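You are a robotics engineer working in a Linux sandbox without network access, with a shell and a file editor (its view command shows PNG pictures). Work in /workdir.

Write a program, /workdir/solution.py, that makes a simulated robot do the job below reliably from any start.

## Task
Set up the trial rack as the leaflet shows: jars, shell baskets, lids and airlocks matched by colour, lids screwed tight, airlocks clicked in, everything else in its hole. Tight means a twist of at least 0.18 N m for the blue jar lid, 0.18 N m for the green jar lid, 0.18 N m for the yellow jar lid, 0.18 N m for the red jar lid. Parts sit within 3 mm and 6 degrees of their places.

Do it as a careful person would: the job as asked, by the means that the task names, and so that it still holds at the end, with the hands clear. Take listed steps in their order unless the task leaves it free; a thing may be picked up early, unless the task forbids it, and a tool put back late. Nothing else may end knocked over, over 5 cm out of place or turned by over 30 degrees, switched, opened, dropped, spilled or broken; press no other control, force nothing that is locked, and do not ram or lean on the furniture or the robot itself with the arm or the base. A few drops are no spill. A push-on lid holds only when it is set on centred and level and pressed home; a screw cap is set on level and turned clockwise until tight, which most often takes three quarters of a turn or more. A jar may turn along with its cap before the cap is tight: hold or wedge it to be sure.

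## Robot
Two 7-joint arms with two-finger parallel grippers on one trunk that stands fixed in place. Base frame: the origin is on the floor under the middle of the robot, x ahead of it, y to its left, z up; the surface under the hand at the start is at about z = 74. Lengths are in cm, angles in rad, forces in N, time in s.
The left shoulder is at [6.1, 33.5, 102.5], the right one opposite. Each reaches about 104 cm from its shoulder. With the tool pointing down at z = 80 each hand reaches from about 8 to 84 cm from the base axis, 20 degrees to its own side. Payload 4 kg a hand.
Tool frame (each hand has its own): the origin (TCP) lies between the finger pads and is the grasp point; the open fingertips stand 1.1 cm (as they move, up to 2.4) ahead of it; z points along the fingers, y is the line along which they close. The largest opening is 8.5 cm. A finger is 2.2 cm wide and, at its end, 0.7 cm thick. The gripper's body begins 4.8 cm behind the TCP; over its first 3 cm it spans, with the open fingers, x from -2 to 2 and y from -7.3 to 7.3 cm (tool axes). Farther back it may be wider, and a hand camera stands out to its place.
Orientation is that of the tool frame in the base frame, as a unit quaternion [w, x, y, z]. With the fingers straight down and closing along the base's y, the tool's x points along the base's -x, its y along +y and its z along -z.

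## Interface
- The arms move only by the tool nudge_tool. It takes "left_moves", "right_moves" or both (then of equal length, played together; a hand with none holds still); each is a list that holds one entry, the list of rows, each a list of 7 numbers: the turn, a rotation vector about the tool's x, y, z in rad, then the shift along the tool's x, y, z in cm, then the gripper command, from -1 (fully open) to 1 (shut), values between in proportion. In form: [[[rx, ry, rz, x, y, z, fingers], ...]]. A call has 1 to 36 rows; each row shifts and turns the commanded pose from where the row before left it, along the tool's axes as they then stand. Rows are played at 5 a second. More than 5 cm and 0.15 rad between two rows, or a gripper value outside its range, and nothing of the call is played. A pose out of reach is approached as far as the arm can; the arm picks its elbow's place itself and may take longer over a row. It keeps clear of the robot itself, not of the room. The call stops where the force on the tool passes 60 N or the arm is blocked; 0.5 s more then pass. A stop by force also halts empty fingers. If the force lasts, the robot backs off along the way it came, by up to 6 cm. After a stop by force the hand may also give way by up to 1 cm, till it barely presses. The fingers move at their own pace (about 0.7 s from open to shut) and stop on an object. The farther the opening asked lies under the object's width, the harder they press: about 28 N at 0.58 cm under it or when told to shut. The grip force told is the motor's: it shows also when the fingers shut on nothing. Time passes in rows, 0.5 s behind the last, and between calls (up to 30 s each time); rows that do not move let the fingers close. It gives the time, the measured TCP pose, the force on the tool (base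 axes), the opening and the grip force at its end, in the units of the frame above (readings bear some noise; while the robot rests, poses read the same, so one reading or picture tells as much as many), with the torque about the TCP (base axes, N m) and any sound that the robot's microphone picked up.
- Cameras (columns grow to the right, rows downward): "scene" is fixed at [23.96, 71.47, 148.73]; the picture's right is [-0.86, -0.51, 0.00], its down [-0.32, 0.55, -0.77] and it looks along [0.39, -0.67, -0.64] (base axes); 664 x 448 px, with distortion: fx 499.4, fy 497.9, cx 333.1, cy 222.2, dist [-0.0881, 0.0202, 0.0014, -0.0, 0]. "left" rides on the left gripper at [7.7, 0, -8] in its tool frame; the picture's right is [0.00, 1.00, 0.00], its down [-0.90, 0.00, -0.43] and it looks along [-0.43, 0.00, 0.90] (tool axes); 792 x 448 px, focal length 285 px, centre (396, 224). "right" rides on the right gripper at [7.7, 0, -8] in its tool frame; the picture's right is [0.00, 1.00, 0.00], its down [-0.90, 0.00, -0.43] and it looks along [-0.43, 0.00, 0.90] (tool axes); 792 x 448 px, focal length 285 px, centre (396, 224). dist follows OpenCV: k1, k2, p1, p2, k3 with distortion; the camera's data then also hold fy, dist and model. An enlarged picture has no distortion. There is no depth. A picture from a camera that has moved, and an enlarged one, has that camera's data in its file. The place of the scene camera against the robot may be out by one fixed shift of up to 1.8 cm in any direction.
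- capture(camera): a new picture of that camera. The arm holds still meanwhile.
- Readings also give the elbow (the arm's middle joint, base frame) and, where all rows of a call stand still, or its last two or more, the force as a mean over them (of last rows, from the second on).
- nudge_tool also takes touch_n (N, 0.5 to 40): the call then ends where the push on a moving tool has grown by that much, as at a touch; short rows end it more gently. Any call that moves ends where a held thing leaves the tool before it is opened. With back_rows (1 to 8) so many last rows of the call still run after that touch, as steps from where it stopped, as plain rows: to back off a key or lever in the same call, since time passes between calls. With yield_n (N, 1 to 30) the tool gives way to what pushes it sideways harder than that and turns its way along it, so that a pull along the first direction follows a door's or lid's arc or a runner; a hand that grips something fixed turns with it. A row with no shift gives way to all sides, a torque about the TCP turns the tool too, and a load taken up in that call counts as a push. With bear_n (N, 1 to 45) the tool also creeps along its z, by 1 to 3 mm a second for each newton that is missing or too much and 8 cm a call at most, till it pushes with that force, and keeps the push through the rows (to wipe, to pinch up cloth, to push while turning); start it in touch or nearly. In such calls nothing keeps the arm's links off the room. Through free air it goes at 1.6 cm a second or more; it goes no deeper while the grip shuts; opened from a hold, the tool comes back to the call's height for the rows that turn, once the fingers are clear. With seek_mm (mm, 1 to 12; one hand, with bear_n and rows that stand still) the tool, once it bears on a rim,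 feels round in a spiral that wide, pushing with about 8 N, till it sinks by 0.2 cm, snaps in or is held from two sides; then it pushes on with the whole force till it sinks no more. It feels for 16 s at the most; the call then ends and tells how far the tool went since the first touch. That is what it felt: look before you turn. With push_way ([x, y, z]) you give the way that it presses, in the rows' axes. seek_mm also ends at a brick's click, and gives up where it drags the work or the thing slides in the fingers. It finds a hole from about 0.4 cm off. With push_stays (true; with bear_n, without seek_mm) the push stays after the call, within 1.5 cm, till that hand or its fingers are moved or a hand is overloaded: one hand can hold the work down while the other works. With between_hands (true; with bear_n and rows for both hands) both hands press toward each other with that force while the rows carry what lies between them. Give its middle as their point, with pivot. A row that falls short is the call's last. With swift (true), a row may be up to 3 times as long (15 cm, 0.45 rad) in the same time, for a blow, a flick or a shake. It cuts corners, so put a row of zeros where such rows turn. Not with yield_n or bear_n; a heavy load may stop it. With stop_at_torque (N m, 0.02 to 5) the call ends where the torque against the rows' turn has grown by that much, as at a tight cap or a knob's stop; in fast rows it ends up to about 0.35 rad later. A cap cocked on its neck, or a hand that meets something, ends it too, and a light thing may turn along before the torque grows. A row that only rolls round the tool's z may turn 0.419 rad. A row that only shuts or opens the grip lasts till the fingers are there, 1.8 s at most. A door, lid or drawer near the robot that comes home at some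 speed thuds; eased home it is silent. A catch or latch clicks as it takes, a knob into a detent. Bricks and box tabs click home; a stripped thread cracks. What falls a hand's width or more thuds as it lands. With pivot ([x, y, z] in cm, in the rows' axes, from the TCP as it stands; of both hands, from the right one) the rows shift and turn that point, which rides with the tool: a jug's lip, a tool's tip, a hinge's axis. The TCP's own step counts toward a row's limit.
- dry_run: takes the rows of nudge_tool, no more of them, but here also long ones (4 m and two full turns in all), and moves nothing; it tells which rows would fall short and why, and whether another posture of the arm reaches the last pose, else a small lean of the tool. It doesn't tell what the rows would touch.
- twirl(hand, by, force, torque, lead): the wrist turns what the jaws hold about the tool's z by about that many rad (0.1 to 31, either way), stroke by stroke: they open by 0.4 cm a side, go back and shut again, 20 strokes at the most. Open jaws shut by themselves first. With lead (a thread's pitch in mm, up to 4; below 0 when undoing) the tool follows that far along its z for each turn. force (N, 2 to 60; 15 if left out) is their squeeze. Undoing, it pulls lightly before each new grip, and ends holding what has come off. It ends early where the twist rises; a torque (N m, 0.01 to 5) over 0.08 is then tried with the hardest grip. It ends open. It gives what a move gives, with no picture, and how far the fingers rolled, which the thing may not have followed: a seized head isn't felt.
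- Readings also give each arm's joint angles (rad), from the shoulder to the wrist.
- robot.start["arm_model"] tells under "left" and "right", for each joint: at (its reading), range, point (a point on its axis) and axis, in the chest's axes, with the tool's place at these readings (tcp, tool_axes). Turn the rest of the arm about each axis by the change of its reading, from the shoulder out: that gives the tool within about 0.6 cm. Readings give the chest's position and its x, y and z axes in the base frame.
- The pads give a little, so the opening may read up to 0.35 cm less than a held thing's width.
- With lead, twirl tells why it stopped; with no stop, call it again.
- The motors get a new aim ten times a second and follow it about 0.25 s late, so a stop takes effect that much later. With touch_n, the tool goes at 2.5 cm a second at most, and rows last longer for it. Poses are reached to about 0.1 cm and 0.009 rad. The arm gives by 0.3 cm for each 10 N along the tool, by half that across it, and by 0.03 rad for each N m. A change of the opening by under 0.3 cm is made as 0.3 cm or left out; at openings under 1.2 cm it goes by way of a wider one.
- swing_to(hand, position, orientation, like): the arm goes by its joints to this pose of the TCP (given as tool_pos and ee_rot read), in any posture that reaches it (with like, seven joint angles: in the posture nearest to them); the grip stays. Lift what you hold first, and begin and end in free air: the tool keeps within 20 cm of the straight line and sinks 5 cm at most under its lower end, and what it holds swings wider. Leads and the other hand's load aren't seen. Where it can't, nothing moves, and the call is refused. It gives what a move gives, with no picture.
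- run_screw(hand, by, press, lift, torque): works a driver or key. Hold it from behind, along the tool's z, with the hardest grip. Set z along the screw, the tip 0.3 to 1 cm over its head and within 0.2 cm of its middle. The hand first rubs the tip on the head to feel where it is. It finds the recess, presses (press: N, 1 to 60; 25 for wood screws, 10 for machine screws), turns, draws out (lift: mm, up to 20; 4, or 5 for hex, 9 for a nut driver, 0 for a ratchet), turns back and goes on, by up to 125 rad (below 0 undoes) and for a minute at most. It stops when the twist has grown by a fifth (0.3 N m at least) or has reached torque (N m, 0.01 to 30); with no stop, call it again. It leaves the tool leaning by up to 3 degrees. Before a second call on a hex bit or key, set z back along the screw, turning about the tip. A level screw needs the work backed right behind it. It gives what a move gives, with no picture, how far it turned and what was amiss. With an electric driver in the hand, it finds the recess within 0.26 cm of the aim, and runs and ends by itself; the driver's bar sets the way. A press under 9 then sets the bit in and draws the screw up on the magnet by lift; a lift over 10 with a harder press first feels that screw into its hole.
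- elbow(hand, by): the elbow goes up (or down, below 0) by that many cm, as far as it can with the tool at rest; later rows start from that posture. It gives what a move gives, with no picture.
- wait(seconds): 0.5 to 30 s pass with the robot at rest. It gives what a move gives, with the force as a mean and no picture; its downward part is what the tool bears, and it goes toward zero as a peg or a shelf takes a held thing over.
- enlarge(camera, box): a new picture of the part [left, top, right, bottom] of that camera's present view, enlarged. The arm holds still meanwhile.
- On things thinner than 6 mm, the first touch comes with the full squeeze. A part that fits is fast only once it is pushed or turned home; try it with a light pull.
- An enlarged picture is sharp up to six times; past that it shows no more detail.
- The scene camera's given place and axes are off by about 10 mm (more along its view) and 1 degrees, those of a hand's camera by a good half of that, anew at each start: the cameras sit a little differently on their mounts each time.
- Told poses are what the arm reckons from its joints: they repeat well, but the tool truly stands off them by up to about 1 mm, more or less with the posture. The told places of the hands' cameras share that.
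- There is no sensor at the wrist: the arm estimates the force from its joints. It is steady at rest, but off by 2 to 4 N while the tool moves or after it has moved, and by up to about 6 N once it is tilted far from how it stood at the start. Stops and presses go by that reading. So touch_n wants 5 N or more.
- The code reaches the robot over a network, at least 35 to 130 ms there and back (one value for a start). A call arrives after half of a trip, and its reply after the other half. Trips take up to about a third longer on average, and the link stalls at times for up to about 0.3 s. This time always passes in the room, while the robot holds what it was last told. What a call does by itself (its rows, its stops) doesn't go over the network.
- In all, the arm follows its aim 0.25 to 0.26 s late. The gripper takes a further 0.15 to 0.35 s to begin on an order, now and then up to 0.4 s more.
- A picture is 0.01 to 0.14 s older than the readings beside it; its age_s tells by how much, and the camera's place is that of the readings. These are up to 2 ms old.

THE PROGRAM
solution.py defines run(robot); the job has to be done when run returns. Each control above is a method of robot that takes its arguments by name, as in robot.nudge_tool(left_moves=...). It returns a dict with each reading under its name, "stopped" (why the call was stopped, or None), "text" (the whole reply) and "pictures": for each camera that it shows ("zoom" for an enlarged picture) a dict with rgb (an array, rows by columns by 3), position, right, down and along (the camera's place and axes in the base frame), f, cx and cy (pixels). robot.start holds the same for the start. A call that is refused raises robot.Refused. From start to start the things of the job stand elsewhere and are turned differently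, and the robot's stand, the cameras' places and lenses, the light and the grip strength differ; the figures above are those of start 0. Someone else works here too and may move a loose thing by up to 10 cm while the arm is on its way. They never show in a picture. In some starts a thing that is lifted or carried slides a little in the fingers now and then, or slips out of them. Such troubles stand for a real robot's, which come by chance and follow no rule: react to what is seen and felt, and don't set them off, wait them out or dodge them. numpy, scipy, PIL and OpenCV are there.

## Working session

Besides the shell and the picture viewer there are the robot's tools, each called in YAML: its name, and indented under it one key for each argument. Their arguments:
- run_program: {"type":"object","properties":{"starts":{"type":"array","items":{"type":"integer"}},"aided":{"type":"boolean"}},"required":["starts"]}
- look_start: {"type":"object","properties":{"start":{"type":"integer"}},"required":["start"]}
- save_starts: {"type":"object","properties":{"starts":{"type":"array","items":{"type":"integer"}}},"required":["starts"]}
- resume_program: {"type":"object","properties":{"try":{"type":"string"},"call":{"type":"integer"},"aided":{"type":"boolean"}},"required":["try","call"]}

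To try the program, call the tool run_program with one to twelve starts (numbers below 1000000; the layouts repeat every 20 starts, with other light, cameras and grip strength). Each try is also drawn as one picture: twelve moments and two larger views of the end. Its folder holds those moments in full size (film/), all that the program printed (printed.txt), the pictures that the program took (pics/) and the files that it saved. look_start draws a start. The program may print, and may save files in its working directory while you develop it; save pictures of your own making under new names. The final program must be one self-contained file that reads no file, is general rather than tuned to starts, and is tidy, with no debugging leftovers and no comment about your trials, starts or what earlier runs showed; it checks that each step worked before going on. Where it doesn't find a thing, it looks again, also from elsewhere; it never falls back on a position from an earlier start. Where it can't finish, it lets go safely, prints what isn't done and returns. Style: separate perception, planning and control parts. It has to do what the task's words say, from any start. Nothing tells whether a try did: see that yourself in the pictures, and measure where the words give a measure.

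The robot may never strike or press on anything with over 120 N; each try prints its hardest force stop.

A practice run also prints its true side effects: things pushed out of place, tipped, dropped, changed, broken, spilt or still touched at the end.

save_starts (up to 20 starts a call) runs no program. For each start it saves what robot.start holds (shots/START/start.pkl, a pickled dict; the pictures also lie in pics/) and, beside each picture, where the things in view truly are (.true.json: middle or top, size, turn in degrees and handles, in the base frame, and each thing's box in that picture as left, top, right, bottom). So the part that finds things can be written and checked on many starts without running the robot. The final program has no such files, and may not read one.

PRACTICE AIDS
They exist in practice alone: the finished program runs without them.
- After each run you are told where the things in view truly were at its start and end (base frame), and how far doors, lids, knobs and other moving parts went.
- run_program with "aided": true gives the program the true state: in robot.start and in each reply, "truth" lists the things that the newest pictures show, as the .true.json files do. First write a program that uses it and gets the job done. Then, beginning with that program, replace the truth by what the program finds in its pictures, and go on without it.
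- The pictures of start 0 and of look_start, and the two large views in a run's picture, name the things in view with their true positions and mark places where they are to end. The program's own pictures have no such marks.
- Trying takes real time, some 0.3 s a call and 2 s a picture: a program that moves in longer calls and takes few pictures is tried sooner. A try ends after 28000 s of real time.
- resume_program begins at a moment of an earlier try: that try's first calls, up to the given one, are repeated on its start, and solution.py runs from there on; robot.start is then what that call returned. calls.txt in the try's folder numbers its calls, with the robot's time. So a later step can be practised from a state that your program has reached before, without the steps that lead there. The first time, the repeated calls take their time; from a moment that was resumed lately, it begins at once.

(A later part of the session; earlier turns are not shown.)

run_program:
  starts: [0,3,6,9]
  aided: true

```text
start 0: the program ran to its end; ended at 507 s after 237 calls; force stops 0; side effects: none; picture: runs/026_start0/film.png
truly, at the start (base frame, cm): blue trial jar middle [64.9, -31.4, 78.9], turned -2.0 degrees; blue shell basket middle [52.8, 35.5, 78.5], turned -124.0 degrees; green trial jar middle [68.5, 18.7, 78.9], turned 135.0 degrees; green shell basket middle [52.7, -36.4, 78.5], turned 172.0 degrees; yellow trial jar middle [63.0, 26.0, 78.9], turned -90.0 degrees; yellow shell basket middle [54.5, -28.0, 78.5], turned -90.0 degrees; red trial jar middle [71.3, -41.6, 78.5], turned -31.0 degrees; red shell basket middle [55.0, 26.0, 78.5], turned -90.0 degrees; small vinegar bottle middle [37.4, -31.7, 79.6], turned 88.0 degrees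; small pink funnel middle [44.2, -11.6, 77.8], turned -45.0 degrees; dosing cup middle [37.4, 2.9, 77.2], turned 126.0 degrees; batch marker middle [44.0, -1.0, 77.9], turned -90.0 degrees; blue jar lid middle [41.9, 26.0, 76.8], turned 57.0 degrees; blue airlock middle [70.1, -49.9, 77.1], turned 175.0 degrees; green jar lid middle [45.7, -24.9, 76.8], turned -173.0 degrees; green airlock middle [62.8, 38.8, 78.0], turned -149.0 degrees
truly, at the end (base frame, cm): blue trial jar middle [64.9, -31.4, 78.9], turned -2.0 degrees; blue shell basket middle [52.8, 35.5, 78.5], turned -124.0 degrees; green trial jar middle [68.5, 18.7, 78.9], turned 135.0 degrees; green shell basket middle [56.9, -37.2, 78.5], turned 175.0 degrees; yellow trial jar middle [63.0, 26.0, 78.9], turned -90.0 degrees; yellow shell basket middle [56.8, -28.8, 78.5], turned -89.0 degrees; red trial jar middle [71.3, -41.6, 78.5], turned -31.0 degrees; red shell basket middle [55.0, 26.0, 78.5], turned -90.0 degrees; small vinegar bottle middle [37.4, -31.7, 79.6], turned 88.0 degrees; small pink funnel middle [44.2, -11.6, 77.8], turned -45.0 degrees; dosing cup middle [37.4, 2.9, 77.2], turned 126.0 degrees; batch marker middle [54.6, -17.4, 78.7], turned -90.0 degrees; blue jar lid middle [41.9, 26.0, 76.8], turned 57.0 degrees; blue airlock middle [70.1, -49.9, 77.1], turned 175.0 degrees; green jar lid middle [43.0, 9.0, 76.8], turned -174.0 degrees; green airlock middle [62.8, 38.8, 78.0], turned -149.0 degrees
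Looking again: laid.
Looking again: the fingers did not get hold of the marker.
Not done: blue jar, green jar, yellow jar, red jar, blue basket, green basket, yellow basket, red basket, blue lid, green lid, yellow lid, red lid, blue airlock, green airlock, yellow airlock, red airlock, funnel, bottle, cup.

start 3: the program ran to its end; ended at 515 s after 224 calls; force stops 0; side effects: none; picture: runs/026_start3/film.png
truly, at the start (base frame, cm): blue trial jar middle [63.0, -23.0, 78.9], turned -90.0 degrees; blue shell basket middle [53.3, 43.1, 78.5], turned 43.0 degrees; green trial jar middle [63.0, 23.0, 78.9], turned -90.0 degrees; green shell basket middle [55.0, -31.0, 78.5], turned -90.0 degrees; yellow trial jar middle [66.5, 30.4, 78.9], turned 55.0 degrees; yellow shell basket middle [53.4, -22.0, 78.5], turned 138.0 degrees; red trial jar middle [67.4, -32.8, 78.9], turned -156.0 degrees; red shell basket middle [55.0, 31.0, 78.5], turned -90.0 degrees; small vinegar bottle middle [40.1, -8.9, 79.6], turned -8.0 degrees; small pink funnel middle [37.2, 9.1, 77.8], turned -9.0 degrees; dosing cup middle [48.3, -1.2, 77.2], turned 81.0 degrees; batch marker middle [44.0, 4.0, 77.9], turned -90.0 degrees; blue jar lid middle [45.4, 26.8, 76.8], turned -178.0 degrees; blue airlock middle [76.3, -42.9, 75.4], turned -87.0 degrees; green jar lid middle [38.0, -27.9, 76.8], turned 106.0 degrees; green airlock middle [70.1, 39.3, 77.1], turned 85.0 degrees
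truly, at the end (base frame, cm): blue trial jar middle [63.0, -23.0, 78.9], turned -90.0 degrees; blue shell basket middle [53.3, 43.1, 78.5], turned 43.0 degrees; green trial jar middle [63.0, 23.0, 78.9], turned -90.0 degrees; green shell basket middle [55.0, -31.0, 78.5], turned -90.0 degrees; yellow trial jar middle [66.5, 30.4, 78.9], turned 55.0 degrees; yellow shell basket middle [53.4, -22.0, 78.5], turned 138.0 degrees; red trial jar middle [67.4, -32.8, 78.9], turned -156.0 degrees; red shell basket middle [55.0, 31.0, 78.5], turned -90.0 degrees; small vinegar bottle middle [40.1, -8.9, 79.6], turned -8.0 degrees; small pink funnel middle [37.2, 9.1, 77.8], turned -9.0 degrees; dosing cup middle [48.3, -1.2, 77.2], turned 81.0 degrees; batch marker middle [43.0, -18.0, 75.2], turned 0.0 degrees; blue airlock middle [76.3, -42.9, 75.4], turned -87.0 degrees; green jar lid middle [38.0, -27.9, 76.8], turned 106.0 degrees; green airlock middle [70.1, 39.3, 77.1], turned 85.0 degrees; yellow jar lid middle [46.0, -31.0, 76.8], turned -90.0 degrees
Looking again: laid.
Looking again: the marker is not where it was.
Not done: blue jar, green jar, yellow jar, red jar, blue basket, green basket, yellow basket, red basket, blue lid, green lid, yellow lid, red lid, blue airlock, green airlock, yellow airlock, red airlock, funnel, bottle, marker, cup.

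start 6: the program ran to its end; ended at 507 s after 232 calls; force stops 0; side effects: none; picture: runs/026_start6/film.png
truly, at the start (base frame, cm): blue trial jar middle [63.0, -28.0, 78.9], turned -90.0 degrees; blue shell basket middle [56.9, 44.5, 76.0], turned -4.0 degrees; green trial jar middle [63.0, 18.0, 78.9], turned -90.0 degrees; green shell basket middle [52.3, -37.3, 78.5], turned 16.0 degrees; yellow trial jar middle [64.3, 27.1, 78.9], turned 32.0 degrees; yellow shell basket middle [54.5, -28.0, 78.5], turned -90.0 degrees; red trial jar middle [63.0, -36.0, 78.9], turned -90.0 degrees; red shell basket middle [53.0, 27.3, 78.5], turned 127.0 degrees; small vinegar bottle middle [37.2, -23.1, 79.6], turned 77.0 degrees; small pink funnel middle [44.0, -9.0, 77.8], turned -90.0 degrees; dosing cup middle [40.0, -1.9, 77.2], turned -77.0 degrees; batch marker middle [44.0, -1.0, 77.9], turned -90.0 degrees; blue jar lid middle [41.8, 27.7, 76.8], turned -87.0 degrees; blue airlock middle [60.2, -41.7, 78.0], turned -3.0 degrees; green jar lid middle [46.3, -23.5, 76.8], turned 157.0 degrees; green airlock middle [66.8, 38.5, 78.0], turned 119.0 degrees
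truly, at the end (base frame, cm): blue trial jar middle [63.0, -28.0, 78.9], turned -90.0 degrees; blue shell basket middle [56.9, 44.5, 76.0], turned -4.0 degrees; green trial jar middle [63.0, 18.0, 78.9], turned -90.0 degrees; green shell basket middle [52.3, -37.3, 78.5], turned 16.0 degrees; yellow trial jar middle [64.3, 27.1, 78.9], turned 32.0 degrees; yellow shell basket middle [54.5, -28.0, 78.5], turned -90.0 degrees; red trial jar middle [63.0, -36.0, 78.9], turned -90.0 degrees; red shell basket middle [53.0, 27.3, 78.5], turned 127.0 degrees; small vinegar bottle middle [37.2, -23.1, 79.6], turned 78.0 degrees; small pink funnel middle [44.0, -9.0, 77.8], turned -90.0 degrees; dosing cup middle [40.0, -1.9, 77.2], turned -77.0 degrees; batch marker middle [42.7, 7.0, 75.2], turned 89.0 degrees; blue jar lid middle [41.8, 27.7, 76.8], turned -87.0 degrees; blue airlock middle [60.2, -41.7, 78.0], turned -3.0 degrees; green jar lid middle [46.3, -23.5, 76.8], turned 157.0 degrees; green airlock middle [66.8, 38.5, 78.0], turned 119.0 degrees
Looking again: the marker did not stay where it was put.
Looking again: the marker did not stay where it was put.
Not done: blue jar, green jar, yellow jar, red jar, blue basket, green basket, yellow basket, red basket, blue lid, green lid, yellow lid, red lid, blue airlock, green airlock, yellow airlock, red airlock, funnel, bottle, marker, cup.

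start 9: the program ran to its end; ended at 461 s after 207 calls; force stops 0; side effects: none; picture: runs/026_start9/film.png
truly, at the start (base frame, cm): blue trial jar middle [56.8, -23.9, 78.9], turned -75.0 degrees; blue shell basket middle [41.5, 40.3, 78.5], turned -84.0 degrees; green trial jar middle [50.5, 22.3, 78.9], turned -64.0 degrees; green shell basket middle [45.0, -31.0, 78.5], turned -90.0 degrees; yellow trial jar middle [53.0, 31.0, 78.9], turned -90.0 degrees; yellow shell basket middle [45.6, -22.6, 78.5], turned -44.0 degrees; red trial jar middle [58.8, -32.8, 78.9], turned -81.0 degrees; red shell basket middle [41.2, 34.1, 78.5], turned 176.0 degrees; small vinegar bottle middle [39.3, -40.0, 79.6], turned 78.0 degrees; small pink funnel middle [31.8, -7.6, 77.8], turned -122.0 degrees; dosing cup middle [38.1, 16.5, 77.2], turned -109.0 degrees; batch marker middle [34.0, 4.0, 77.9], turned -90.0 degrees; blue jar lid middle [32.1, 33.8, 76.8], turned -43.0 degrees; blue airlock middle [56.3, -43.4, 78.0], turned 100.0 degrees; green jar lid middle [32.2, -23.2, 76.8], turned -136.0 degrees; green airlock middle [54.3, 37.6, 78.0], turned 56.0 degrees
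truly, at the end (base frame, cm): blue trial jar middle [56.8, -23.9, 78.9], turned -75.0 degrees; blue shell basket middle [41.5, 40.3, 78.5], turned -84.0 degrees; green trial jar middle [50.5, 22.3, 78.9], turned -64.0 degrees; yellow trial jar middle [53.0, 31.0, 78.9], turned -90.0 degrees; yellow shell basket middle [45.6, -22.6, 78.5], turned -44.0 degrees; red shell basket middle [41.2, 34.1, 78.5], turned 176.0 degrees; small vinegar bottle middle [39.3, -40.0, 79.6], turned 78.0 degrees; small pink funnel middle [31.8, -7.6, 77.8], turned -122.0 degrees; dosing cup middle [38.1, 16.5, 77.2], turned -109.0 degrees; batch marker middle [37.1, -14.0, 75.2], turned 45.0 degrees; blue jar lid middle [32.1, 33.8, 76.8], turned -43.0 degrees; blue airlock middle [56.3, -43.4, 78.0], turned 100.0 degrees; green jar lid middle [32.2, -23.2, 76.8], turned -136.0 degrees; green airlock middle [54.3, 37.6, 78.0], turned 56.0 degrees; yellow jar lid middle [32.6, -32.2, 76.8], turned -114.0 degrees; yellow airlock middle [43.7, 24.6, 78.0], turned -12.0 degrees
Looking again: the left hand did not get through (it fell short).
Not done: blue jar, green jar, yellow jar, red jar, blue basket, green basket, yellow basket, red basket, blue lid, green lid, yellow lid, red lid, blue airlock, green airlock, yellow airlock, red airlock, funnel, bottle, marker, cup.
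```

```bash
cd /workdir && for s in 0 3 6 9; do echo "== $s"; grep -v "anchor\|  call" runs/026_start$s/dev.txt | tail -n +3 | cut -c1-230; done
```

```text
== 0
[38 86s] LAY [ 46.66 -34.46  74.93] 66.82607363964145
[40 104s]   refit 1 sup 0.92 n48 share 1.00 [ 0.08 -0.1   0.   -0.03 -0.01 -0.02] marker [43.94 -1.12 77.94] tilt0.0 yaw0 truth[44.  -1.  77.9] tilt0 yaw-90.0 over inf
[43 110s]   took 0.59
[45 114s]   held 1 sup 0.84 in tool [-0.01 -0.03  0.03  0.26  1.75 -0.59] marker [ 47.09 -33.62  79.62] tilt20.4 yaw66 truth[ 47.1 -33.4  79.7] tilt20 yaw-23.0
[47 117s]   touch gap -0.05
[50 120s]   refit 1 sup 0.69 n60 share 0.44 [ 0.01  0.02 -0.05  0.16 -0.06 -1.06] marker [ 47.07 -33.49  77.79] tilt19.8 yaw65 truth[ 48.2 -31.1  75.2] tilt90 yaw-24.0 over inf
[81 176s]   rack moved [-0.    0.01  0.   -0.01  0.01 -0.01]
[81 176s] update 2s 12 missing [] found []
[81 176s] MOVE 0.1s ('marker [ 47.07 -33.49  77.79] tilt19.8 yaw65 truth[ 48.2 -31.1  75.2] tilt90 yaw-24.0', 'right', 'cost 1.1 tilt 0', 5.0, 2.2, 'seat')
[83 182s]   refit 1 sup 0.71 n52 share 0.50 [ 0.33  0.63 -0.   -2.03 -5.35  3.28] marker [ 47.4  -32.84  77.8 ] tilt20.3 yaw68 truth[ 48.2 -31.1  75.2] tilt90 yaw-24.0 over inf
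[87 190s] MISHAP the fingers did not get hold of the marker
[116 243s]   rack moved [-0.   -0.    0.01 -0.01  0.01 -0.02]
[116 243s] update 3s 12 missing [] found ['marker [ 48.07 -31.24  75.37] tilt88.3 yaw55 truth[ 48.2 -31.1  75.2] tilt90 yaw-24.0']
[116 243s] MOVE 2.2s ('green basket [ 52.65 -36.46  78.53] tilt0.0 yaw12 truth[ 52.7 -36.4  78.5] tilt0 yaw172.0', 'right', 'cost 0.0 tilt 0', 6.6, 6.0, 'REST [ 56.89 -37.01  74.94] [0. 0. 1.]')
[118 255s]   refit 1 sup 0.93 n119 share 0.87 [ 0.07  0.14 -0.   -0.05  0.03  0.05] green basket [ 52.72 -36.33  78.52] tilt0.0 yaw12 truth[ 52.7 -36.4  78.5] tilt0 yaw172.0 over inf
[121 261s]   took 4.31
[123 264s]   held 1 sup 0.90 in tool [-0.02 -0.03  0.03  0.2  -0.83 -0.43] green basket [ 56.88 -36.88  80.34] tilt0.7 yaw15 truth[ 56.9 -37.   80.4] tilt0 yaw175.0
[125 267s]   touch gap -0.12
[128 270s]   refit 1 sup 0.94 n116 share 0.81 [-0.07 -0.26 -0.02 -1.08  0.97 -0.01] green basket [ 56.82 -37.24  78.51] tilt1.3 yaw16 truth[ 56.9 -37.2  78.5] tilt0 yaw175.0 over inf
[129 276s] MOVE 3.0s ('yellow basket [ 54.42 -28.02  78.51] tilt0.0 yaw-31 truth[ 54.5 -28.   78.5] tilt0 yaw-90.0', 'right', 'cost 0.0 tilt 0', 6.6, 6.0, 'REST [ 56.88 -29.01  74.93] [0. 0. 1.]')
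[131 284s]   refit 1 sup 0.96 n119 share 0.95 [ 0.02 -0.04  0.03 -0.07 -0.08  0.01] yellow basket [ 54.44 -28.06  78.52] tilt0.1 yaw-31 truth[ 54.5 -28.   78.5] tilt0 yaw-90.0 over inf
[134 289s]   took 4.4
[136 291s]   held 1 sup 0.93 in tool [-0.09 -0.04  0.13  0.32 -0.48  0.13] yellow basket [ 56.93 -29.17  80.41] tilt0.6 yaw-30 truth[ 57.  -29.   80.4] tilt0 yaw-88.0
[138 295s]   touch gap 0.01
[141 298s]   refit 1 sup 0.96 n117 share 0.92 [-0.15  0.14  0.01 -0.19 -0.2  -0.01] yellow basket [ 56.74 -28.88  78.54] tilt0.3 yaw-30 truth[ 56.8 -28.8  78.5] tilt0 yaw-89.0 over inf
[142 301s] MOVE 3.6s ('green lid [ 45.6  -24.94  76.83] tilt0.0 yaw122 truth[ 45.7 -24.9  76.8] tilt0 yaw-173.0', 'right', 'cost 0.0 tilt 0', 2.0, 7.0, 'REST [42.87  8.99 74.9 ] [0. 0. 1.]')
[144 310s]   refit 1 sup 0.96 n139 share 0.88 [-0.02  0.07 -0.01 -0.03 -0.04  0.01] green lid [ 45.58 -24.87  76.83] tilt0.0 yaw122 truth[ 45.7 -24.9  76.8] tilt0 yaw-173.0 over inf
[147 317s]   took 5.39
[149 321s]   held 1 sup 0.88 in tool [ 0.04 -0.    0.08 -0.08  0.67  0.  ] green lid [42.77  9.07 78.83] tilt0.9 yaw120 truth[42.9  9.1 78.8] tilt0 yaw-174.0
[151 325s]   touch gap 0.04
[154 327s]   refit 1 sup 0.97 n139 share 0.84 [ 0.02 -0.01 -0.09 -0.48 -0.21  0.  ] green lid [42.89  8.98 76.72] tilt0.5 yaw120 truth[43.   9.  76.8] tilt0 yaw-174.0 over inf
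[155 332s] MOVE 2.8s ('marker [ 48.07 -31.24  75.37] tilt88.3 yaw55 truth[ 48.2 -31.1  75.2] tilt90 yaw-24.0', 'right', 'cost 12.0 tilt 105', 4.8, 5.4, 'REST [ 42.88 -26.01  75.24] [0. 1. 0.]')
[157 342s]   refit 1 sup 0.95 n75 share 1.00 [ 0.13  0.24 -0.05 -6.73  0.52  0.09] marker [ 48.2  -31.    75.32] tilt94.4 yaw51 truth[ 48.2 -31.1  75.2] tilt90 yaw-24.0 over inf
[160 351s]   took 4.51
[162 354s]   held 1 sup 0.93 in tool [-0.1   0.    0.17  0.45 -0.94  0.34] marker [ 42.75 -22.91  76.94] tilt89.0 yaw69 truth[ 42.9 -23.1  76.8] tilt85 yaw-1.0
[164 357s]   touch gap 0.02
[167 360s]   refit 1 sup 0.92 n74 share 1.00 [ 0.03  0.05  0.07 -3.76 -0.05  0.63] marker [ 42.91 -22.96  75.31] tilt93.7 yaw68 truth[ 43.  -23.1  75.2] tilt90 yaw0.0 over inf
[170 369s] MOVE 2.8s ('marker [ 42.91 -22.96  75.31] tilt93.7 yaw68 truth[ 43.  -23.1  75.2] tilt90 yaw0.0', 'left', 'cost 10.6 tilt 90', 4.8, 6.1, 'REST [ 42.88 -23.01  74.94] [0. 0. 1.]')
[172 378s]   refit 1 sup 0.84 n82 share 0.55 [ 0.06  0.15 -0.01  3.59  0.11 -0.06] marker [ 42.97 -22.82  75.29] tilt90.2 yaw70 truth[ 43.  -23.1  75.2] tilt90 yaw0.0 over inf
[175 387s]   took 4.51
[177 394s]   held 1 sup 0.95 in tool [ 0.02  0.   -0.06  0.56  0.79  0.73] marker [ 42.81 -23.09  80.06] tilt0.8 yaw1 truth[ 42.9 -23.1  80. ] tilt0 yaw-90.0
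[179 398s]   touch gap 0.05
[182 401s]   refit 1 sup 0.93 n56 share 1.00 [-0.2  -0.06  0.02 -0.12  3.44 -1.02] marker [ 42.72 -23.07  77.97] tilt2.6 yaw-1 truth[ 42.9 -23.   77.9] tilt0 yaw-91.0 over inf
[184 417s] MOVE 0.1s ('marker [ 42.72 -23.07  77.97] tilt2.6 yaw-1 truth[ 42.9 -23.   77.9] tilt0 yaw-91.0', 'right', 'cost 0.0 tilt 0', 4.8, 6.1, 'seat')
[186 421s]   refit 1 sup 0.88 n78 share 0.70 [ 0.24  0.02  0.03 -0.01 -0.02  0.61] marker [ 42.94 -23.05  77.99] tilt2.6 yaw-0 truth[ 42.9 -23.   77.9] tilt0 yaw-91.0 over inf
[189 428s]   took 4.49
[193 435s]   held 2 sup 0.90 in tool [-0.04 -0.    0.08 -0.22  3.68 -0.03] marker [ 54.29 -17.49  82.77] tilt3.3 yaw0 truth[ 54.4 -17.4  82.7] tilt2 yaw-90.0
[196 437s]   held 2 sup 0.87 in tool [ 0.   -0.02 -0.02  0.07  0.04  0.15] marker [ 54.57 -17.5   82.95] tilt0.3 yaw-0 truth[ 54.7 -17.5  82.8] tilt1 yaw-90.0
[198 440s]   touch gap 2.22
[201 441s]   held 2 sup 0.74 in tool [ 0.01  0.    0.   -0.07 -0.33  0.19] marker [ 54.49 -17.47  82.92] tilt0.5 yaw-0 truth[ 54.6 -17.5  82.8] tilt1 yaw-90.0
[203 447s]   touch gap 0.02
[207 449s]   refit 2 sup 0.88 n115 share 0.95 [-0.04  0.02  0.08 -0.77 -0.39 -0.31] marker [ 54.45 -17.49  78.79] tilt0.9 yaw-0 truth[ 54.6 -17.4  78.7] tilt0 yaw-90.0 over 0.07
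[237 507s]   rack moved [-0.01 -0.    0.   -0.    0.01  0.  ]
[237 507s] update 2s 12 missing [] found []
[237 507s] END cpu 46
== 3
[38 79s] LAY [ 45.27 -17.85  74.95] 105.90308356289056
[40 98s]   refit 1 sup 0.89 n59 share 1.00 [-0.06  0.03  0.04  0.01  0.02  0.21] marker [43.9   4.04 77.99] tilt0.0 yaw0 truth[44.   4.  77.9] tilt0 yaw-90.0 over inf
[43 104s]   took 4.48
[45 109s]   held 1 sup 0.85 in tool [-0.05  0.09 -0.07 -0.17  0.23  0.57] marker [ 44.83 -16.89  79.93] tilt20.8 yaw104 truth[ 44.9 -16.9  79.8] tilt21 yaw15.0
[47 113s]   touch gap 0.06
[50 115s]   refit 1 sup 0.56 n76 share 0.91 [-0.13  0.29 -1.02  1.86 -2.95  1.05] marker [ 44.85 -16.59  76.91] tilt19.4 yaw105 truth[ 44.5 -14.6  75.2] tilt90 yaw16.0 over inf
[81 172s]   rack moved [ 0.   -0.    0.01  0.   -0.01  0.  ]
[81 172s] update 1s 12 missing [] found []
[81 172s] MOVE 0.1s ('marker [ 44.85 -16.59  76.91] tilt19.4 yaw105 truth[ 44.5 -14.6  75.2] tilt90 yaw16.0', 'right', 'cost 0.5 tilt 10', 4.8, 6.1, 'seat')
[83 178s]   refit 1 sup 0.24 n71 share 0.17 [-0.02  0.12  0.    1.64 -1.11  1.99] marker None truth[ 44.5 -14.6  75.2] tilt90 yaw16.0 over inf
[83 178s] MISHAP the marker is not where it was
[116 237s]   rack moved [-0.01  0.   -0.    0.   -0.01  0.  ]
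[116 237s] update 3s 12 missing [] found ['marker [ 44.45 -14.62  75.32] tilt89.7 yaw82 truth[ 44.5 -14.6  75.2] tilt90 yaw16.0']
[116 237s] MOVE 9.0s ('marker [ 44.45 -14.62  75.32] tilt89.7 yaw82 truth[ 44.5 -14.6  75.2] tilt90 yaw16.0', 'right', 'cost 6.5 tilt 90', 4.8, 6.1, 'REST [ 43.   -20.97  75.25] [0. 1. 0.]')
[118 255s]   refit 1 sup 0.87 n102 share 1.00 [-0.01  0.17  0.02 -4.83 -1.77 -0.05] marker [ 44.44 -14.45  75.32] tilt94.4 yaw79 truth[ 44.5 -14.6  75.2] tilt90 yaw16.0 over inf
[121 263s]   took 4.52
[123 266s]   held 1 sup 0.90 in tool [ 0.1   0.03  0.01  1.26 -1.03  0.44] marker [ 42.95 -18.07  77.11] tilt89.2 yaw68 truth[ 43.  -18.1  77. ] tilt86 yaw-1.0
[125 270s]   touch gap -0.06
[128 272s]   refit 1 sup 0.88 n101 share 1.00 [ 0.05  0.1   0.07 -3.43  0.38  0.59] marker [ 43.04 -17.87  75.32] tilt93.3 yaw68 truth[ 43.1 -17.9  75.2] tilt90 yaw0.0 over inf
[129 278s] MOVE 9.0s ('marker [ 43.04 -17.87  75.32] tilt93.3 yaw68 truth[ 43.1 -17.9  75.2] tilt90 yaw0.0', 'right', 'cost 7.8 tilt 90', 4.8, 6.1, 'REST [ 43.   -20.97  75.25] [0. 1. 0.]')
[131 293s]   refit 1 sup 0.87 n104 share 1.00 [ 0.05  0.06  0.04 -1.26 -0.36 -0.17] marker [ 43.09 -17.81  75.35] tilt94.4 yaw68 truth[ 43.1 -17.9  75.2] tilt90 yaw0.0 over inf
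[134 301s]   took 4.48
[136 303s]   held 1 sup 0.90 in tool [ 0.19  0.01  0.01  0.74 -0.8   0.24] marker [ 42.97 -18.09  77.09] tilt89.1 yaw69 truth[ 42.9 -18.2  77. ] tilt86 yaw0.0
[138 307s]   touch gap -0.05
[141 309s]   refit 1 sup 0.87 n101 share 1.00 [ 0.07  0.01  0.06 -3.47  0.4   0.14] marker [ 43.06 -17.96  75.31] tilt93.3 yaw68 truth[ 43.1 -18.   75.2] tilt90 yaw0.0 over inf
[142 315s] MOVE 10.4s ('marker [ 43.06 -17.96  75.31] tilt93.3 yaw68 truth[ 43.1 -18.   75.2] tilt90 yaw0.0', 'right', 'cost 8.0 tilt 90', 4.8, 6.1, 'REST [ 43.   -20.97  75.25] [0. 1. 0.]')
[144 331s]   refit 1 sup 0.87 n104 share 1.00 [ 0.03  0.07  0.05 -0.97 -0.45 -0.14] marker [ 43.09 -17.9   75.34] tilt94.2 yaw67 truth[ 43.1 -18.   75.2] tilt90 yaw0.0 over inf
[147 339s]   took 4.48
[149 341s]   held 1 sup 0.88 in tool [ 0.26  0.02 -0.    1.13 -0.78  0.16] marker [ 42.89 -18.21  77.2 ] tilt89.3 yaw68 truth[ 42.9 -18.3  77.1] tilt86 yaw0.0
[151 345s]   touch gap -0.08
[154 347s]   refit 1 sup 0.88 n101 share 1.00 [ 0.08  0.04  0.05 -3.23  0.57  0.12] marker [ 43.07 -17.94  75.3 ] tilt93.1 yaw68 truth[ 43.1 -18.   75.2] tilt90 yaw0.0 over inf
[157 357s] MOVE 8.5s ('marker [ 43.07 -17.94  75.3 ] tilt93.1 yaw68 truth[ 43.1 -18.   75.2] tilt90 yaw0.0', 'right', 'cost 8.1 tilt 90', 4.8, 6.1, 'REST [ 43.   -20.97  75.25] [0. 1. 0.]')
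[159 372s]   refit 1 sup 0.87 n102 share 1.00 [ 0.03  0.11  0.08 -1.46 -0.42 -0.07] marker [ 43.11 -17.82  75.36] tilt94.4 yaw67 truth[ 43.1 -18.   75.2] tilt90 yaw0.0 over inf
[162 380s]   took 4.48
[164 382s]   held 1 sup 0.89 in tool [ 0.15  0.01 -0.01  0.62 -0.86  0.06] marker [ 42.97 -18.05  77.18] tilt89.1 yaw69 truth[ 43.  -18.1  77. ] tilt86 yaw0.0
[166 385s]   touch gap -0.04
[169 387s]   refit 1 sup 0.88 n101 share 1.00 [-0.03  0.01  0.04 -3.42  0.08 -0.03] marker [ 42.97 -17.96  75.28] tilt93.3 yaw68 truth[ 43.  -18.   75.2] tilt90 yaw0.0 over inf
[170 394s] MOVE 8.3s ('marker [ 42.97 -17.96  75.28] tilt93.3 yaw68 truth[ 43.  -18.   75.2] tilt90 yaw0.0', 'right', 'cost 8.1 tilt 90', 4.8, 6.1, 'REST [ 43.   -20.97  75.25] [0. 1. 0.]')
[172 408s]   refit 1 sup 0.87 n104 share 1.00 [ 0.02  0.07  0.06 -1.28 -0.3  -0.02] marker [ 42.99 -17.89  75.33] tilt94.4 yaw67 truth[ 43.  -18.   75.2] tilt90 yaw0.0 over inf
[175 416s]   took 4.52
[177 418s]   held 1 sup 0.88 in tool [ 0.1  -0.01  0.01  0.53 -1.38 -0.39] marker [ 42.93 -18.05  77.13] tilt88.6 yaw70 truth[ 42.9 -18.1  77. ] tilt85 yaw0.0
[179 422s]   touch gap -0.06
[182 424s]   refit 1 sup 0.88 n101 share 1.00 [ 0.02  0.05  0.06 -3.63  0.27  0.24] marker [ 43.02 -17.92  75.3 ] tilt93.5 yaw68 truth[ 43.  -18.   75.2] tilt90 yaw0.0 over inf
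[185 433s] MOVE 8.5s ('marker [ 43.02 -17.92  75.3 ] tilt93.5 yaw68 truth[ 43.  -18.   75.2] tilt90 yaw0.0', 'right', 'cost 8.1 tilt 90', 4.8, 6.1, 'REST [ 43.   -20.97  75.25] [0. 1. 0.]')
[187 448s]   refit 1 sup 0.87 n104 share 1.00 [ 0.02  0.08  0.07 -1.17 -0.02 -0.12] marker [ 43.04 -17.83  75.35] tilt94.5 yaw67 truth[ 43.  -18.   75.2] tilt90 yaw0.0 over inf
[190 456s]   took 4.48
[192 458s]   held 1 sup 0.88 in tool [ 0.09  0.01  0.02  0.59 -1.11  0.08] marker [ 42.88 -18.1   77.07] tilt88.8 yaw69 truth[ 42.9 -18.2  77. ] tilt85 yaw0.0
[194 462s]   touch gap -0.08
[197 464s]   refit 1 sup 0.88 n101 share 1.00 [ 0.    0.04  0.05 -3.35  0.12  0.12] marker [ 43.   -17.94  75.3 ] tilt93.2 yaw68 truth[ 43.  -18.   75.2] tilt90 yaw0.0 over inf
[224 515s]   rack moved [ 0.01  0.    0.01 -0.   -0.01 -0.01]
[224 515s] update 2s 12 missing [] found []
[224 515s] END cpu 83
== 6
[36 76s] LAY [ 49.18 -33.4   74.89] 175.00038148632885
[38 95s]   refit 1 sup 0.77 n60 share 1.00 [-0.02 -0.09  0.03 -0.01 -0.04  0.03] marker [43.97 -1.05 77.95] tilt0.0 yaw-0 truth[44.  -1.  77.9] tilt0 yaw-90.0 over inf
[41 101s]   took 4.46
[43 108s]   held 1 sup 0.82 in tool [ 0.1  -0.01 -0.04  0.02  0.24  0.14] marker [ 48.08 -33.33  79.66] tilt19.6 yaw172 truth[ 48.  -33.3  79.7] tilt20 yaw85.0
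[45 111s]   touch gap 0.02
[48 114s]   refit 1 sup 0.51 n66 share 0.33 [-0.05  0.    0.1   0.03 -2.17  1.69] marker None truth[ 45.9 -33.1  75.2] tilt90 yaw85.0 over inf
[79 170s]   rack moved [ 0.01 -0.    0.01 -0.   -0.    0.01]
[79 170s] update 3s 12 missing [] found ['marker [ 45.88 -33.14  75.17] tilt90.5 yaw125 truth[ 45.9 -33.1  75.2] tilt90 yaw85.0']
[79 170s] MOVE 4.4s ('marker [ 45.88 -33.14  75.17] tilt90.5 yaw125 truth[ 45.9 -33.1  75.2] tilt90 yaw85.0', 'right', 'cost 8.6 tilt 90', 4.8, 6.1, 'REST [50.03  7.03 75.23] [-1.  0.  0.]')
[81 181s]   refit 1 sup 0.87 n102 share 1.00 [-0.12  0.02  0.16  0.92 -4.34 -0.08] marker [ 45.75 -33.12  75.28] tilt94.3 yaw120 truth[ 45.9 -33.1  75.2] tilt90 yaw85.0 over inf
[84 189s]   took 4.54
[86 194s]   held 1 sup 0.89 in tool [ 0.05  0.01  0.04  0.4  -0.03  0.88] marker [47.04  7.04 77.1 ] tilt90.0 yaw126 truth[47.2  7.1 77. ] tilt85 yaw89.0
[88 197s]   touch gap 0.33
[91 199s]   refit 1 sup 0.87 n101 share 1.00 [ 0.01  0.05  0.09  0.58 -4.35  0.16] marker [47.04  7.07 75.32] tilt94.2 yaw122 truth[47.2  7.1 75.2] tilt90 yaw91.0 over inf
[92 205s] MOVE 5.2s ('marker [47.04  7.07 75.32] tilt94.2 yaw122 truth[47.2  7.1 75.2] tilt90 yaw91.0', 'left', 'cost 8.2 tilt 90', 4.8, 6.1, 'REST [50.03  7.03 75.23] [-1.  0.  0.]')
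[94 215s]   refit 1 sup 0.86 n92 share 0.82 [ 0.1   0.03  0.1  -0.85  3.59  0.19] marker [47.16  7.1  75.38] tilt90.9 yaw-126 truth[47.2  7.1 75.2] tilt90 yaw91.0 over inf
[97 223s]   took 4.46
[99 226s]   held 1 sup 0.68 in tool [-0.42 -0.02  0.67  0.58 12.75  0.35] marker [47.37  7.03 76.47] tilt77.3 yaw-140 truth[41.7  7.  77. ] tilt89 yaw90.0
[101 228s]   held 1 sup 0.67 in tool [ -0.4    0.04  -0.39   0.37 -13.11  -0.59] marker [47.39  7.11 77.58] tilt103.0 yaw-112 truth[41.4  7.  76.4] tilt102 yaw91.0
[103 231s]   held 1 sup 0.55 in tool [ 0.01 -0.   -0.01 -0.22 -0.41  0.05] marker [47.09  7.   77.21] tilt90.5 yaw127 truth[41.1  6.9 77.4] tilt89 yaw90.0
[105 235s]   touch gap -0.12
[108 237s]   refit 1 sup 0.49 n88 share 1.00 [-0.22 -0.03  0.1   0.3  -0.89 -0.08] marker None truth[40.9  7.  75.2] tilt90 yaw90.0 over inf
[108 237s] MISHAP the marker did not stay where it was put
[137 290s]   rack moved [-0.01 -0.    0.    0.   -0.01  0.  ]
[137 290s] update 4s 12 missing [] found ['marker [40.93  6.98 75.23] tilt90.2 yaw126 truth[40.9  7.  75.2] tilt90 yaw90.0']
[137 290s] MOVE 4.8s ('marker [40.93  6.98 75.23] tilt90.2 yaw126 truth[40.9  7.  75.2] tilt90 yaw90.0', 'left', 'cost 8.9 tilt 90', 4.8, 5.4, 'REST [46.02  7.03 75.23] [-1.  0.  0.]')
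[139 304s]   refit 1 sup 0.85 n94 share 1.00 [-0.01 -0.04  0.13 -1.9  -0.71  0.2 ] marker [40.93  6.94 75.33] tilt90.9 yaw126 truth[40.9  7.  75.2] tilt90 yaw90.0 over inf
[142 312s]   took 4.54
[144 314s]   held 1 sup 0.90 in tool [-0.12 -0.01  0.04  0.81  1.96 -0.26] marker [43.12  7.   77.14] tilt87.8 yaw-129 truth[43.  7. 77.] tilt88 yaw90.0
[146 317s]   touch gap 0.15
[149 319s]   refit 1 sup 0.94 n86 share 1.00 [-0.07  0.04  0.1   0.07  1.26 -0.08] marker [42.96  7.07 75.32] tilt88.8 yaw129 truth[42.9  7.1 75.2] tilt90 yaw90.0 over inf
[150 324s] MOVE 8.6s ('marker [42.96  7.07 75.32] tilt88.8 yaw129 truth[42.9  7.1 75.2] tilt90 yaw90.0', 'left', 'cost 6.0 tilt 90', 4.8, 6.1, 'REST [46.02  7.03 75.23] [-1.  0.  0.]')
[152 338s]   refit 1 sup 0.82 n94 share 1.00 [ 0.   -0.01  0.03 -0.12 -1.39  0.01] marker [42.98  7.06 75.35] tilt89.8 yaw-127 truth[42.9  7.1 75.2] tilt90 yaw90.0 over inf
[155 346s]   took 4.54
[157 348s]   held 1 sup 0.94 in tool [-0.06 -0.    0.03 -0.08  0.19 -0.17] marker [43.06  6.99 77.24] tilt89.9 yaw-127 truth[43.   7.  77.1] tilt90 yaw91.0
[159 352s]   touch gap 0.14
[162 354s]   refit 1 sup 0.86 n88 share 1.00 [-0.02  0.03  0.06  0.31  1.06  0.1 ] marker [43.    7.06 75.29] tilt89.2 yaw128 truth[42.9  7.1 75.2] tilt90 yaw90.0 over inf
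[163 359s] MOVE 7.6s ('marker [43.    7.06 75.29] tilt89.2 yaw128 truth[42.9  7.1 75.2] tilt90 yaw90.0', 'left', 'cost 6.4 tilt 90', 4.8, 6.1, 'REST [46.02  7.03 75.23] [-1.  0.  0.]')
[165 372s]   refit 1 sup 0.85 n94 share 1.00 [-0.07  0.04  0.08 -1.01 -1.18 -0.11] marker [42.97  7.1  75.33] tilt89.9 yaw-127 truth[42.9  7.1 75.2] tilt90 yaw90.0 over inf
[168 380s]   took 4.46
[170 382s]   held 1 sup 0.94 in tool [-0.07 -0.01  0.05 -0.16  0.77 -0.13] marker [43.03  6.9  77.17] tilt89.1 yaw128 truth[43.   6.9 77. ] tilt90 yaw90.0
[172 386s]   touch gap 0.12
[175 388s]   refit 1 sup 0.84 n90 share 0.82 [-0.08 -0.1   0.08 -0.07 -0.7  -0.03] marker [42.95  6.93 75.3 ] tilt90.6 yaw-127 truth[43.   7.  75.2] tilt90 yaw90.0 over inf
[176 393s] MOVE 6.7s ('marker [42.95  6.93 75.3 ] tilt90.6 yaw-127 truth[43.   7.  75.2] tilt90 yaw90.0', 'left', 'cost 6.5 tilt 90', 4.8, 6.1, 'REST [46.02  7.03 75.23] [-1.  0.  0.]')
[178 405s]   refit 1 sup 0.86 n94 share 0.91 [ 0.    0.01  0.08 -0.63  0.04  0.01] marker [42.97  6.94 75.36] tilt90.6 yaw-126 truth[43.   7.  75.2] tilt90 yaw90.0 over inf
[181 413s]   took 4.46
[183 415s]   held 1 sup 0.90 in tool [-0.29 -0.01  0.14  0.5   0.48 -0.1 ] marker [43.31  6.99 77.09] tilt89.8 yaw-127 truth[43.3  7.  77. ] tilt90 yaw90.0
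[185 418s]   touch gap 0.06
[188 420s]   refit 1 sup 0.85 n89 share 0.73 [-0.05  0.01  0.09  0.12 -0.69 -0.21] marker [42.98  7.04 75.32] tilt90.6 yaw126 truth[43.   7.1 75.2] tilt90 yaw90.0 over inf
[189 425s] MOVE 7.9s ('marker [42.98  7.04 75.32] tilt90.6 yaw126 truth[43.   7.1 75.2] tilt90 yaw90.0', 'left', 'cost 6.4 tilt 90', 4.8, 6.1, 'REST [46.02  7.03 75.23] [-1.  0.  0.]')
[191 438s]   refit 1 sup 0.86 n94 share 1.00 [ 0.01  0.02  0.08  0.38 -0.01  0.22] marker [43.    7.06 75.38] tilt90.7 yaw126 truth[43.   7.1 75.2] tilt90 yaw90.0 over inf
[194 446s]   took 4.54
[196 448s]   held 1 sup 0.90 in tool [-0.08 -0.04  0.13 -0.13  3.89  0.26] marker [43.08  7.01 77.05] tilt86.3 yaw131 truth[42.9  7.  77. ] tilt89 yaw90.0
[198 449s]   held 1 sup 0.86 in tool [-0.01 -0.    0.01  0.05 -0.07 -0.06] marker [43.13  7.04 77.24] tilt90.1 yaw127 truth[42.9  7.1 77.1] tilt93 yaw90.0
[200 453s]   touch gap 0.28
[203 455s]   refit 1 sup 0.83 n84 share 1.00 [-0.09 -0.    0.06  0.28  3.66 -0.37] marker [42.94  7.03 75.29] tilt86.4 yaw131 truth[42.7  7.  75.2] tilt90 yaw89.0 over inf
[232 507s]   rack moved [ 0.01 -0.    0.01  0.   -0.01 -0.01]
[232 507s] update 2s 12 missing [] found []
[232 507s] END cpu 78
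== 9
[36 76s] LAY [42.88  1.79 74.91] 168.53897198524217
[38 95s]   refit 1 sup 0.91 n54 share 1.00 [-0.07  0.01 -0.    0.02 -0.01 -0.03] marker [33.93  4.06 77.93] tilt0.0 yaw0 truth[34.   4.  77.9] tilt0 yaw-90.0 over inf
[41 101s]   took 4.48
[43 108s]   held 1 sup 0.85 in tool [ 0.16  0.01 -0.31  0.79 -0.49  0.28] marker [41.78  2.01 80.71] tilt21.0 yaw165 truth[41.7  2.  80.8] tilt22 yaw78.0
[45 110s]   held 1 sup 0.80 in tool [-0.04 -0.01 -0.3   0.1  -3.4   0.08] marker [41.65  1.98 80.2 ] tilt23.3 yaw165 truth[41.4  2.  80.6] tilt29 yaw79.0
[47 111s]   held 1 sup 0.74 in tool [ 0.29 -0.   -0.97 -0.69 -9.13 -0.5 ] marker [41.43  1.96 80.8 ] tilt29.1 yaw164 truth[41.5  1.9 80.7] tilt29 yaw79.0
[49 112s]   held 1 sup 0.91 in tool [ 0.32 -0.04 -0.83  0.8  -7.16 -0.09] marker [41.58  1.85 80.71] tilt27.3 yaw164 truth[41.7  1.8 80.7] tilt28 yaw79.0
[51 113s]   held 1 sup 0.80 in tool [ 0.15 -0.   -0.94 -0.02  2.6   0.04] marker [42.12  1.76 80.92] tilt17.7 yaw167 truth[42.2  1.7 80.8] tilt18 yaw79.0
[86 175s]   rack moved [ 0.   -0.01 -0.01  0.01 -0.01 -0.01]
[86 175s] update 4s 12 missing [] found ['marker [38.26  2.39 76.79] tilt118.0 yaw86 truth[38.3  2.3 76.7] tilt115 yaw79.0']
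[86 175s] MOVE 7.7s ('marker [38.26  2.39 76.79] tilt118.0 yaw86 truth[38.3  2.3 76.7] tilt115 yaw79.0', 'left', 'cost 8.0 tilt 105', 4.8, 6.1, 'REST [36.02 12.05 75.21] [-1.  0.  0.]')
[88 193s]   refit 1 sup 0.89 n84 share 1.00 [-0.1  -0.07  0.15  1.02  3.37  0.58] marker [38.17  2.32 76.89] tilt115.4 yaw89 truth[38.3  2.3 76.7] tilt115 yaw79.0 over inf
[91 200s]   took 4.48
[93 204s]   held 1 sup 0.75 in tool [-0.05  0.    0.05  0.01  0.64 -0.19] marker [33.02 12.05 77.13] tilt89.5 yaw128 truth[33.1 12.  77. ] tilt90 yaw90.0
[95 207s]   touch gap 0.18
[98 209s]   refit 1 sup 0.79 n95 share 0.91 [-0.01 -0.06  0.1   0.11  2.73  0.1 ] marker [33.01 11.99 75.3 ] tilt87.5 yaw-130 truth[33.  12.  75.2] tilt90 yaw90.0 over inf
[99 214s] MOVE 8.9s ('marker [33.01 11.99 75.3 ] tilt87.5 yaw-130 truth[33.  12.  75.2] tilt90 yaw90.0', 'left', 'cost 6.2 tilt 90', 4.8, 6.1, 'REST [ 39.18 -16.07  75.18] [-0.71  0.71  0.  ]')
[101 228s]   refit 1 sup 0.87 n96 share 1.00 [-0.08  0.01  0.09 -0.19 -7.14  0.05] marker [32.92 12.01 75.35] tilt94.0 yaw-123 truth[33.  12.  75.2] tilt90 yaw90.0 over inf
[104 236s]   took 4.52
[106 239s]   held 1 sup 0.87 in tool [ 0.06  0.02  0.06 -0.18 -0.94  0.19] marker [ 37.01 -14.    76.87] tilt89.3 yaw101 truth[ 37.1 -14.1  76.8] tilt86 yaw45.0
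[108 243s]   touch gap -0.03
[111 245s]   refit 1 sup 0.88 n101 share 1.00 [-0.02 -0.    0.08 -2.25 -2.69  0.11] marker [ 37.04 -13.95  75.25] tilt93.3 yaw98 truth[ 37.1 -14.   75.2] tilt90 yaw45.0 over inf
[112 251s] MOVE 7.9s ('marker [ 37.04 -13.95  75.25] tilt93.3 yaw98 truth[ 37.1 -14.   75.2] tilt90 yaw45.0', 'right', 'cost 7.5 tilt 90', 4.8, 6.1, 'REST [ 39.18 -16.07  75.18] [-0.71  0.71  0.  ]')
[114 264s]   refit 1 sup 0.87 n104 share 1.00 [ 0.06  0.02  0.07 -1.53 -1.14  0.2 ] marker [ 37.09 -13.93  75.3 ] tilt95.0 yaw97 truth[ 37.1 -14.   75.2] tilt90 yaw45.0 over inf
[117 272s]   took 4.48
[119 274s]   held 1 sup 0.78 in tool [ 0.22  0.02  0.17 -0.44 -2.6  -0.14] marker [ 37.14 -14.04  76.84] tilt87.3 yaw103 truth[ 37.1 -14.1  76.8] tilt85 yaw45.0
[121 275s]   held 1 sup 0.83 in tool [-0.02  0.01  0.02 -0.1  -0.07  0.06] marker [ 37.08 -13.97  77.2 ] tilt89.6 yaw101 truth[ 37.1 -14.   77.2] tilt88 yaw45.0
[123 279s]   touch gap 0.14
[126 281s]   refit 1 sup 0.83 n105 share 1.00 [ 0.01  0.13  0.02 -1.9  -1.98 -0.29] marker [ 37.06 -13.82  75.19] tilt92.6 yaw99 truth[ 37.1 -13.9  75.2] tilt90 yaw45.0 over inf
[127 286s] MOVE 6.0s ('marker [ 37.06 -13.82  75.19] tilt92.6 yaw99 truth[ 37.1 -13.9  75.2] tilt90 yaw45.0', 'right', 'cost 7.8 tilt 90', 4.8, 6.1, 'REST [ 39.18 -16.07  75.18] [-0.71  0.71  0.  ]')
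[129 297s]   refit 1 sup 0.87 n104 share 1.00 [ 0.03 -0.02  0.1  -1.89 -1.6   0.33] marker [ 37.09 -13.84  75.26] tilt94.7 yaw97 truth[ 37.1 -13.9  75.2] tilt90 yaw45.0 over inf
[132 305s]   took 4.52
[134 307s]   held 1 sup 0.83 in tool [ 0.04  0.03  0.19  0.16 -3.68  0.15] marker [ 36.9  -13.98  76.68] tilt86.5 yaw103 truth[ 36.9 -14.   76.7] tilt86 yaw45.0
[136 309s]   held 1 sup 0.84 in tool [ 0.02 -0.01 -0.04 -0.17  0.98 -0.3 ] marker [ 37.09 -13.89  77.26] tilt90.7 yaw101 truth[ 37.1 -14.   77.2] tilt89 yaw45.0
[138 312s]   touch gap 0.07
[141 314s]   refit 1 sup 0.83 n105 share 1.00 [-0.02 -0.04  0.02 -2.16 -1.92 -0.15] marker [ 37.04 -13.98  75.2 ] tilt92.7 yaw99 truth[ 37.1 -14.1  75.2] tilt90 yaw45.0 over inf
[142 319s] MOVE 7.0s ('marker [ 37.04 -13.98  75.2 ] tilt92.7 yaw99 truth[ 37.1 -14.1  75.2] tilt90 yaw45.0', 'right', 'cost 8.0 tilt 90', 4.8, 6.1, 'REST [ 39.18 -16.07  75.18] [-0.71  0.71  0.  ]')
[144 331s]   refit 1 sup 0.87 n104 share 1.00 [ 0.02 -0.02  0.1  -1.56 -1.4   0.3 ] marker [ 37.05 -14.    75.27] tilt94.6 yaw98 truth[ 37.1 -14.1  75.2] tilt90 yaw45.0 over inf
[147 339s]   took 4.52
[149 342s]   held 1 sup 0.82 in tool [-0.01  0.02  0.14  0.11 -1.44  0.06] marker [ 36.96 -13.92  76.86] tilt88.6 yaw102 truth[ 37.  -14.   76.9] tilt85 yaw45.0
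[151 345s]   touch gap 0.10
[154 347s]   refit 1 sup 0.84 n105 share 1.00 [-0.01  0.02  0.03 -1.94 -2.43 -0.18] marker [ 37.05 -13.92  75.2 ] tilt92.9 yaw98 truth[ 37.1 -14.   75.2] tilt90 yaw45.0 over inf
[155 352s] MOVE 5.3s ('marker [ 37.05 -13.92  75.2 ] tilt92.9 yaw98 truth[ 37.1 -14.   75.2] tilt90 yaw45.0', 'right', 'cost 8.0 tilt 90', 4.8, 6.1, 'REST [ 39.18 -16.07  75.18] [-0.71  0.71  0.  ]')
[157 363s]   refit 1 sup 0.87 n104 share 1.00 [ 0.05 -0.02  0.11 -1.43 -1.59  0.21] marker [ 37.1  -13.94  75.28] tilt94.8 yaw97 truth[ 37.1 -14.   75.2] tilt90 yaw45.0 over inf
[160 371s]   took 4.48
[162 373s]   held 1 sup 0.81 in tool [-0.01  0.02  0.13 -0.09 -1.51  0.02] marker [ 37.01 -13.95  76.93] tilt88.5 yaw102 truth[ 37.  -14.   76.9] tilt85 yaw45.0
[164 377s]   touch gap 0.09
[167 379s]   refit 1 sup 0.83 n105 share 1.00 [-0.01  0.07  0.01 -1.85 -1.64 -0.36] marker [ 37.05 -13.88  75.19] tilt92.4 yaw99 truth[ 37.1 -13.9  75.2] tilt90 yaw45.0 over inf
[168 384s] MOVE 6.4s ('marker [ 37.05 -13.88  75.19] tilt92.4 yaw99 truth[ 37.1 -13.9  75.2] tilt90 yaw45.0', 'right', 'cost 7.9 tilt 90', 4.8, 6.1, 'REST [ 39.18 -16.07  75.18] [-0.71  0.71  0.  ]')
[170 395s]   refit 1 sup 0.87 n104 share 1.00 [ 0.01  0.02  0.1  -1.53 -1.58  0.36] marker [ 37.06 -13.85  75.26] tilt94.3 yaw98 truth[ 37.1 -13.9  75.2] tilt90 yaw45.0 over inf
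[173 403s]   took 4.48
[175 406s]   held 1 sup 0.82 in tool [-0.06  0.01  0.1   0.17 -0.97 -0.23] marker [ 36.97 -13.92  76.98] tilt88.7 yaw102 truth[ 37. -14.  77.] tilt86 yaw45.0
[177 409s]   touch gap 0.12
[180 411s]   refit 1 sup 0.86 n102 share 1.00 [ 0.01  0.03  0.02 -2.39 -1.78 -0.3 ] marker [ 37.07 -13.91  75.2 ] tilt92.8 yaw99 truth[ 37.1 -14.   75.2] tilt90 yaw45.0 over inf
[207 460s]   rack moved [ 0.01 -0.01 -0.    0.   -0.01  0.  ]
[207 460s] update 2s 12 missing [] found []
[207 460s] END cpu 79
```

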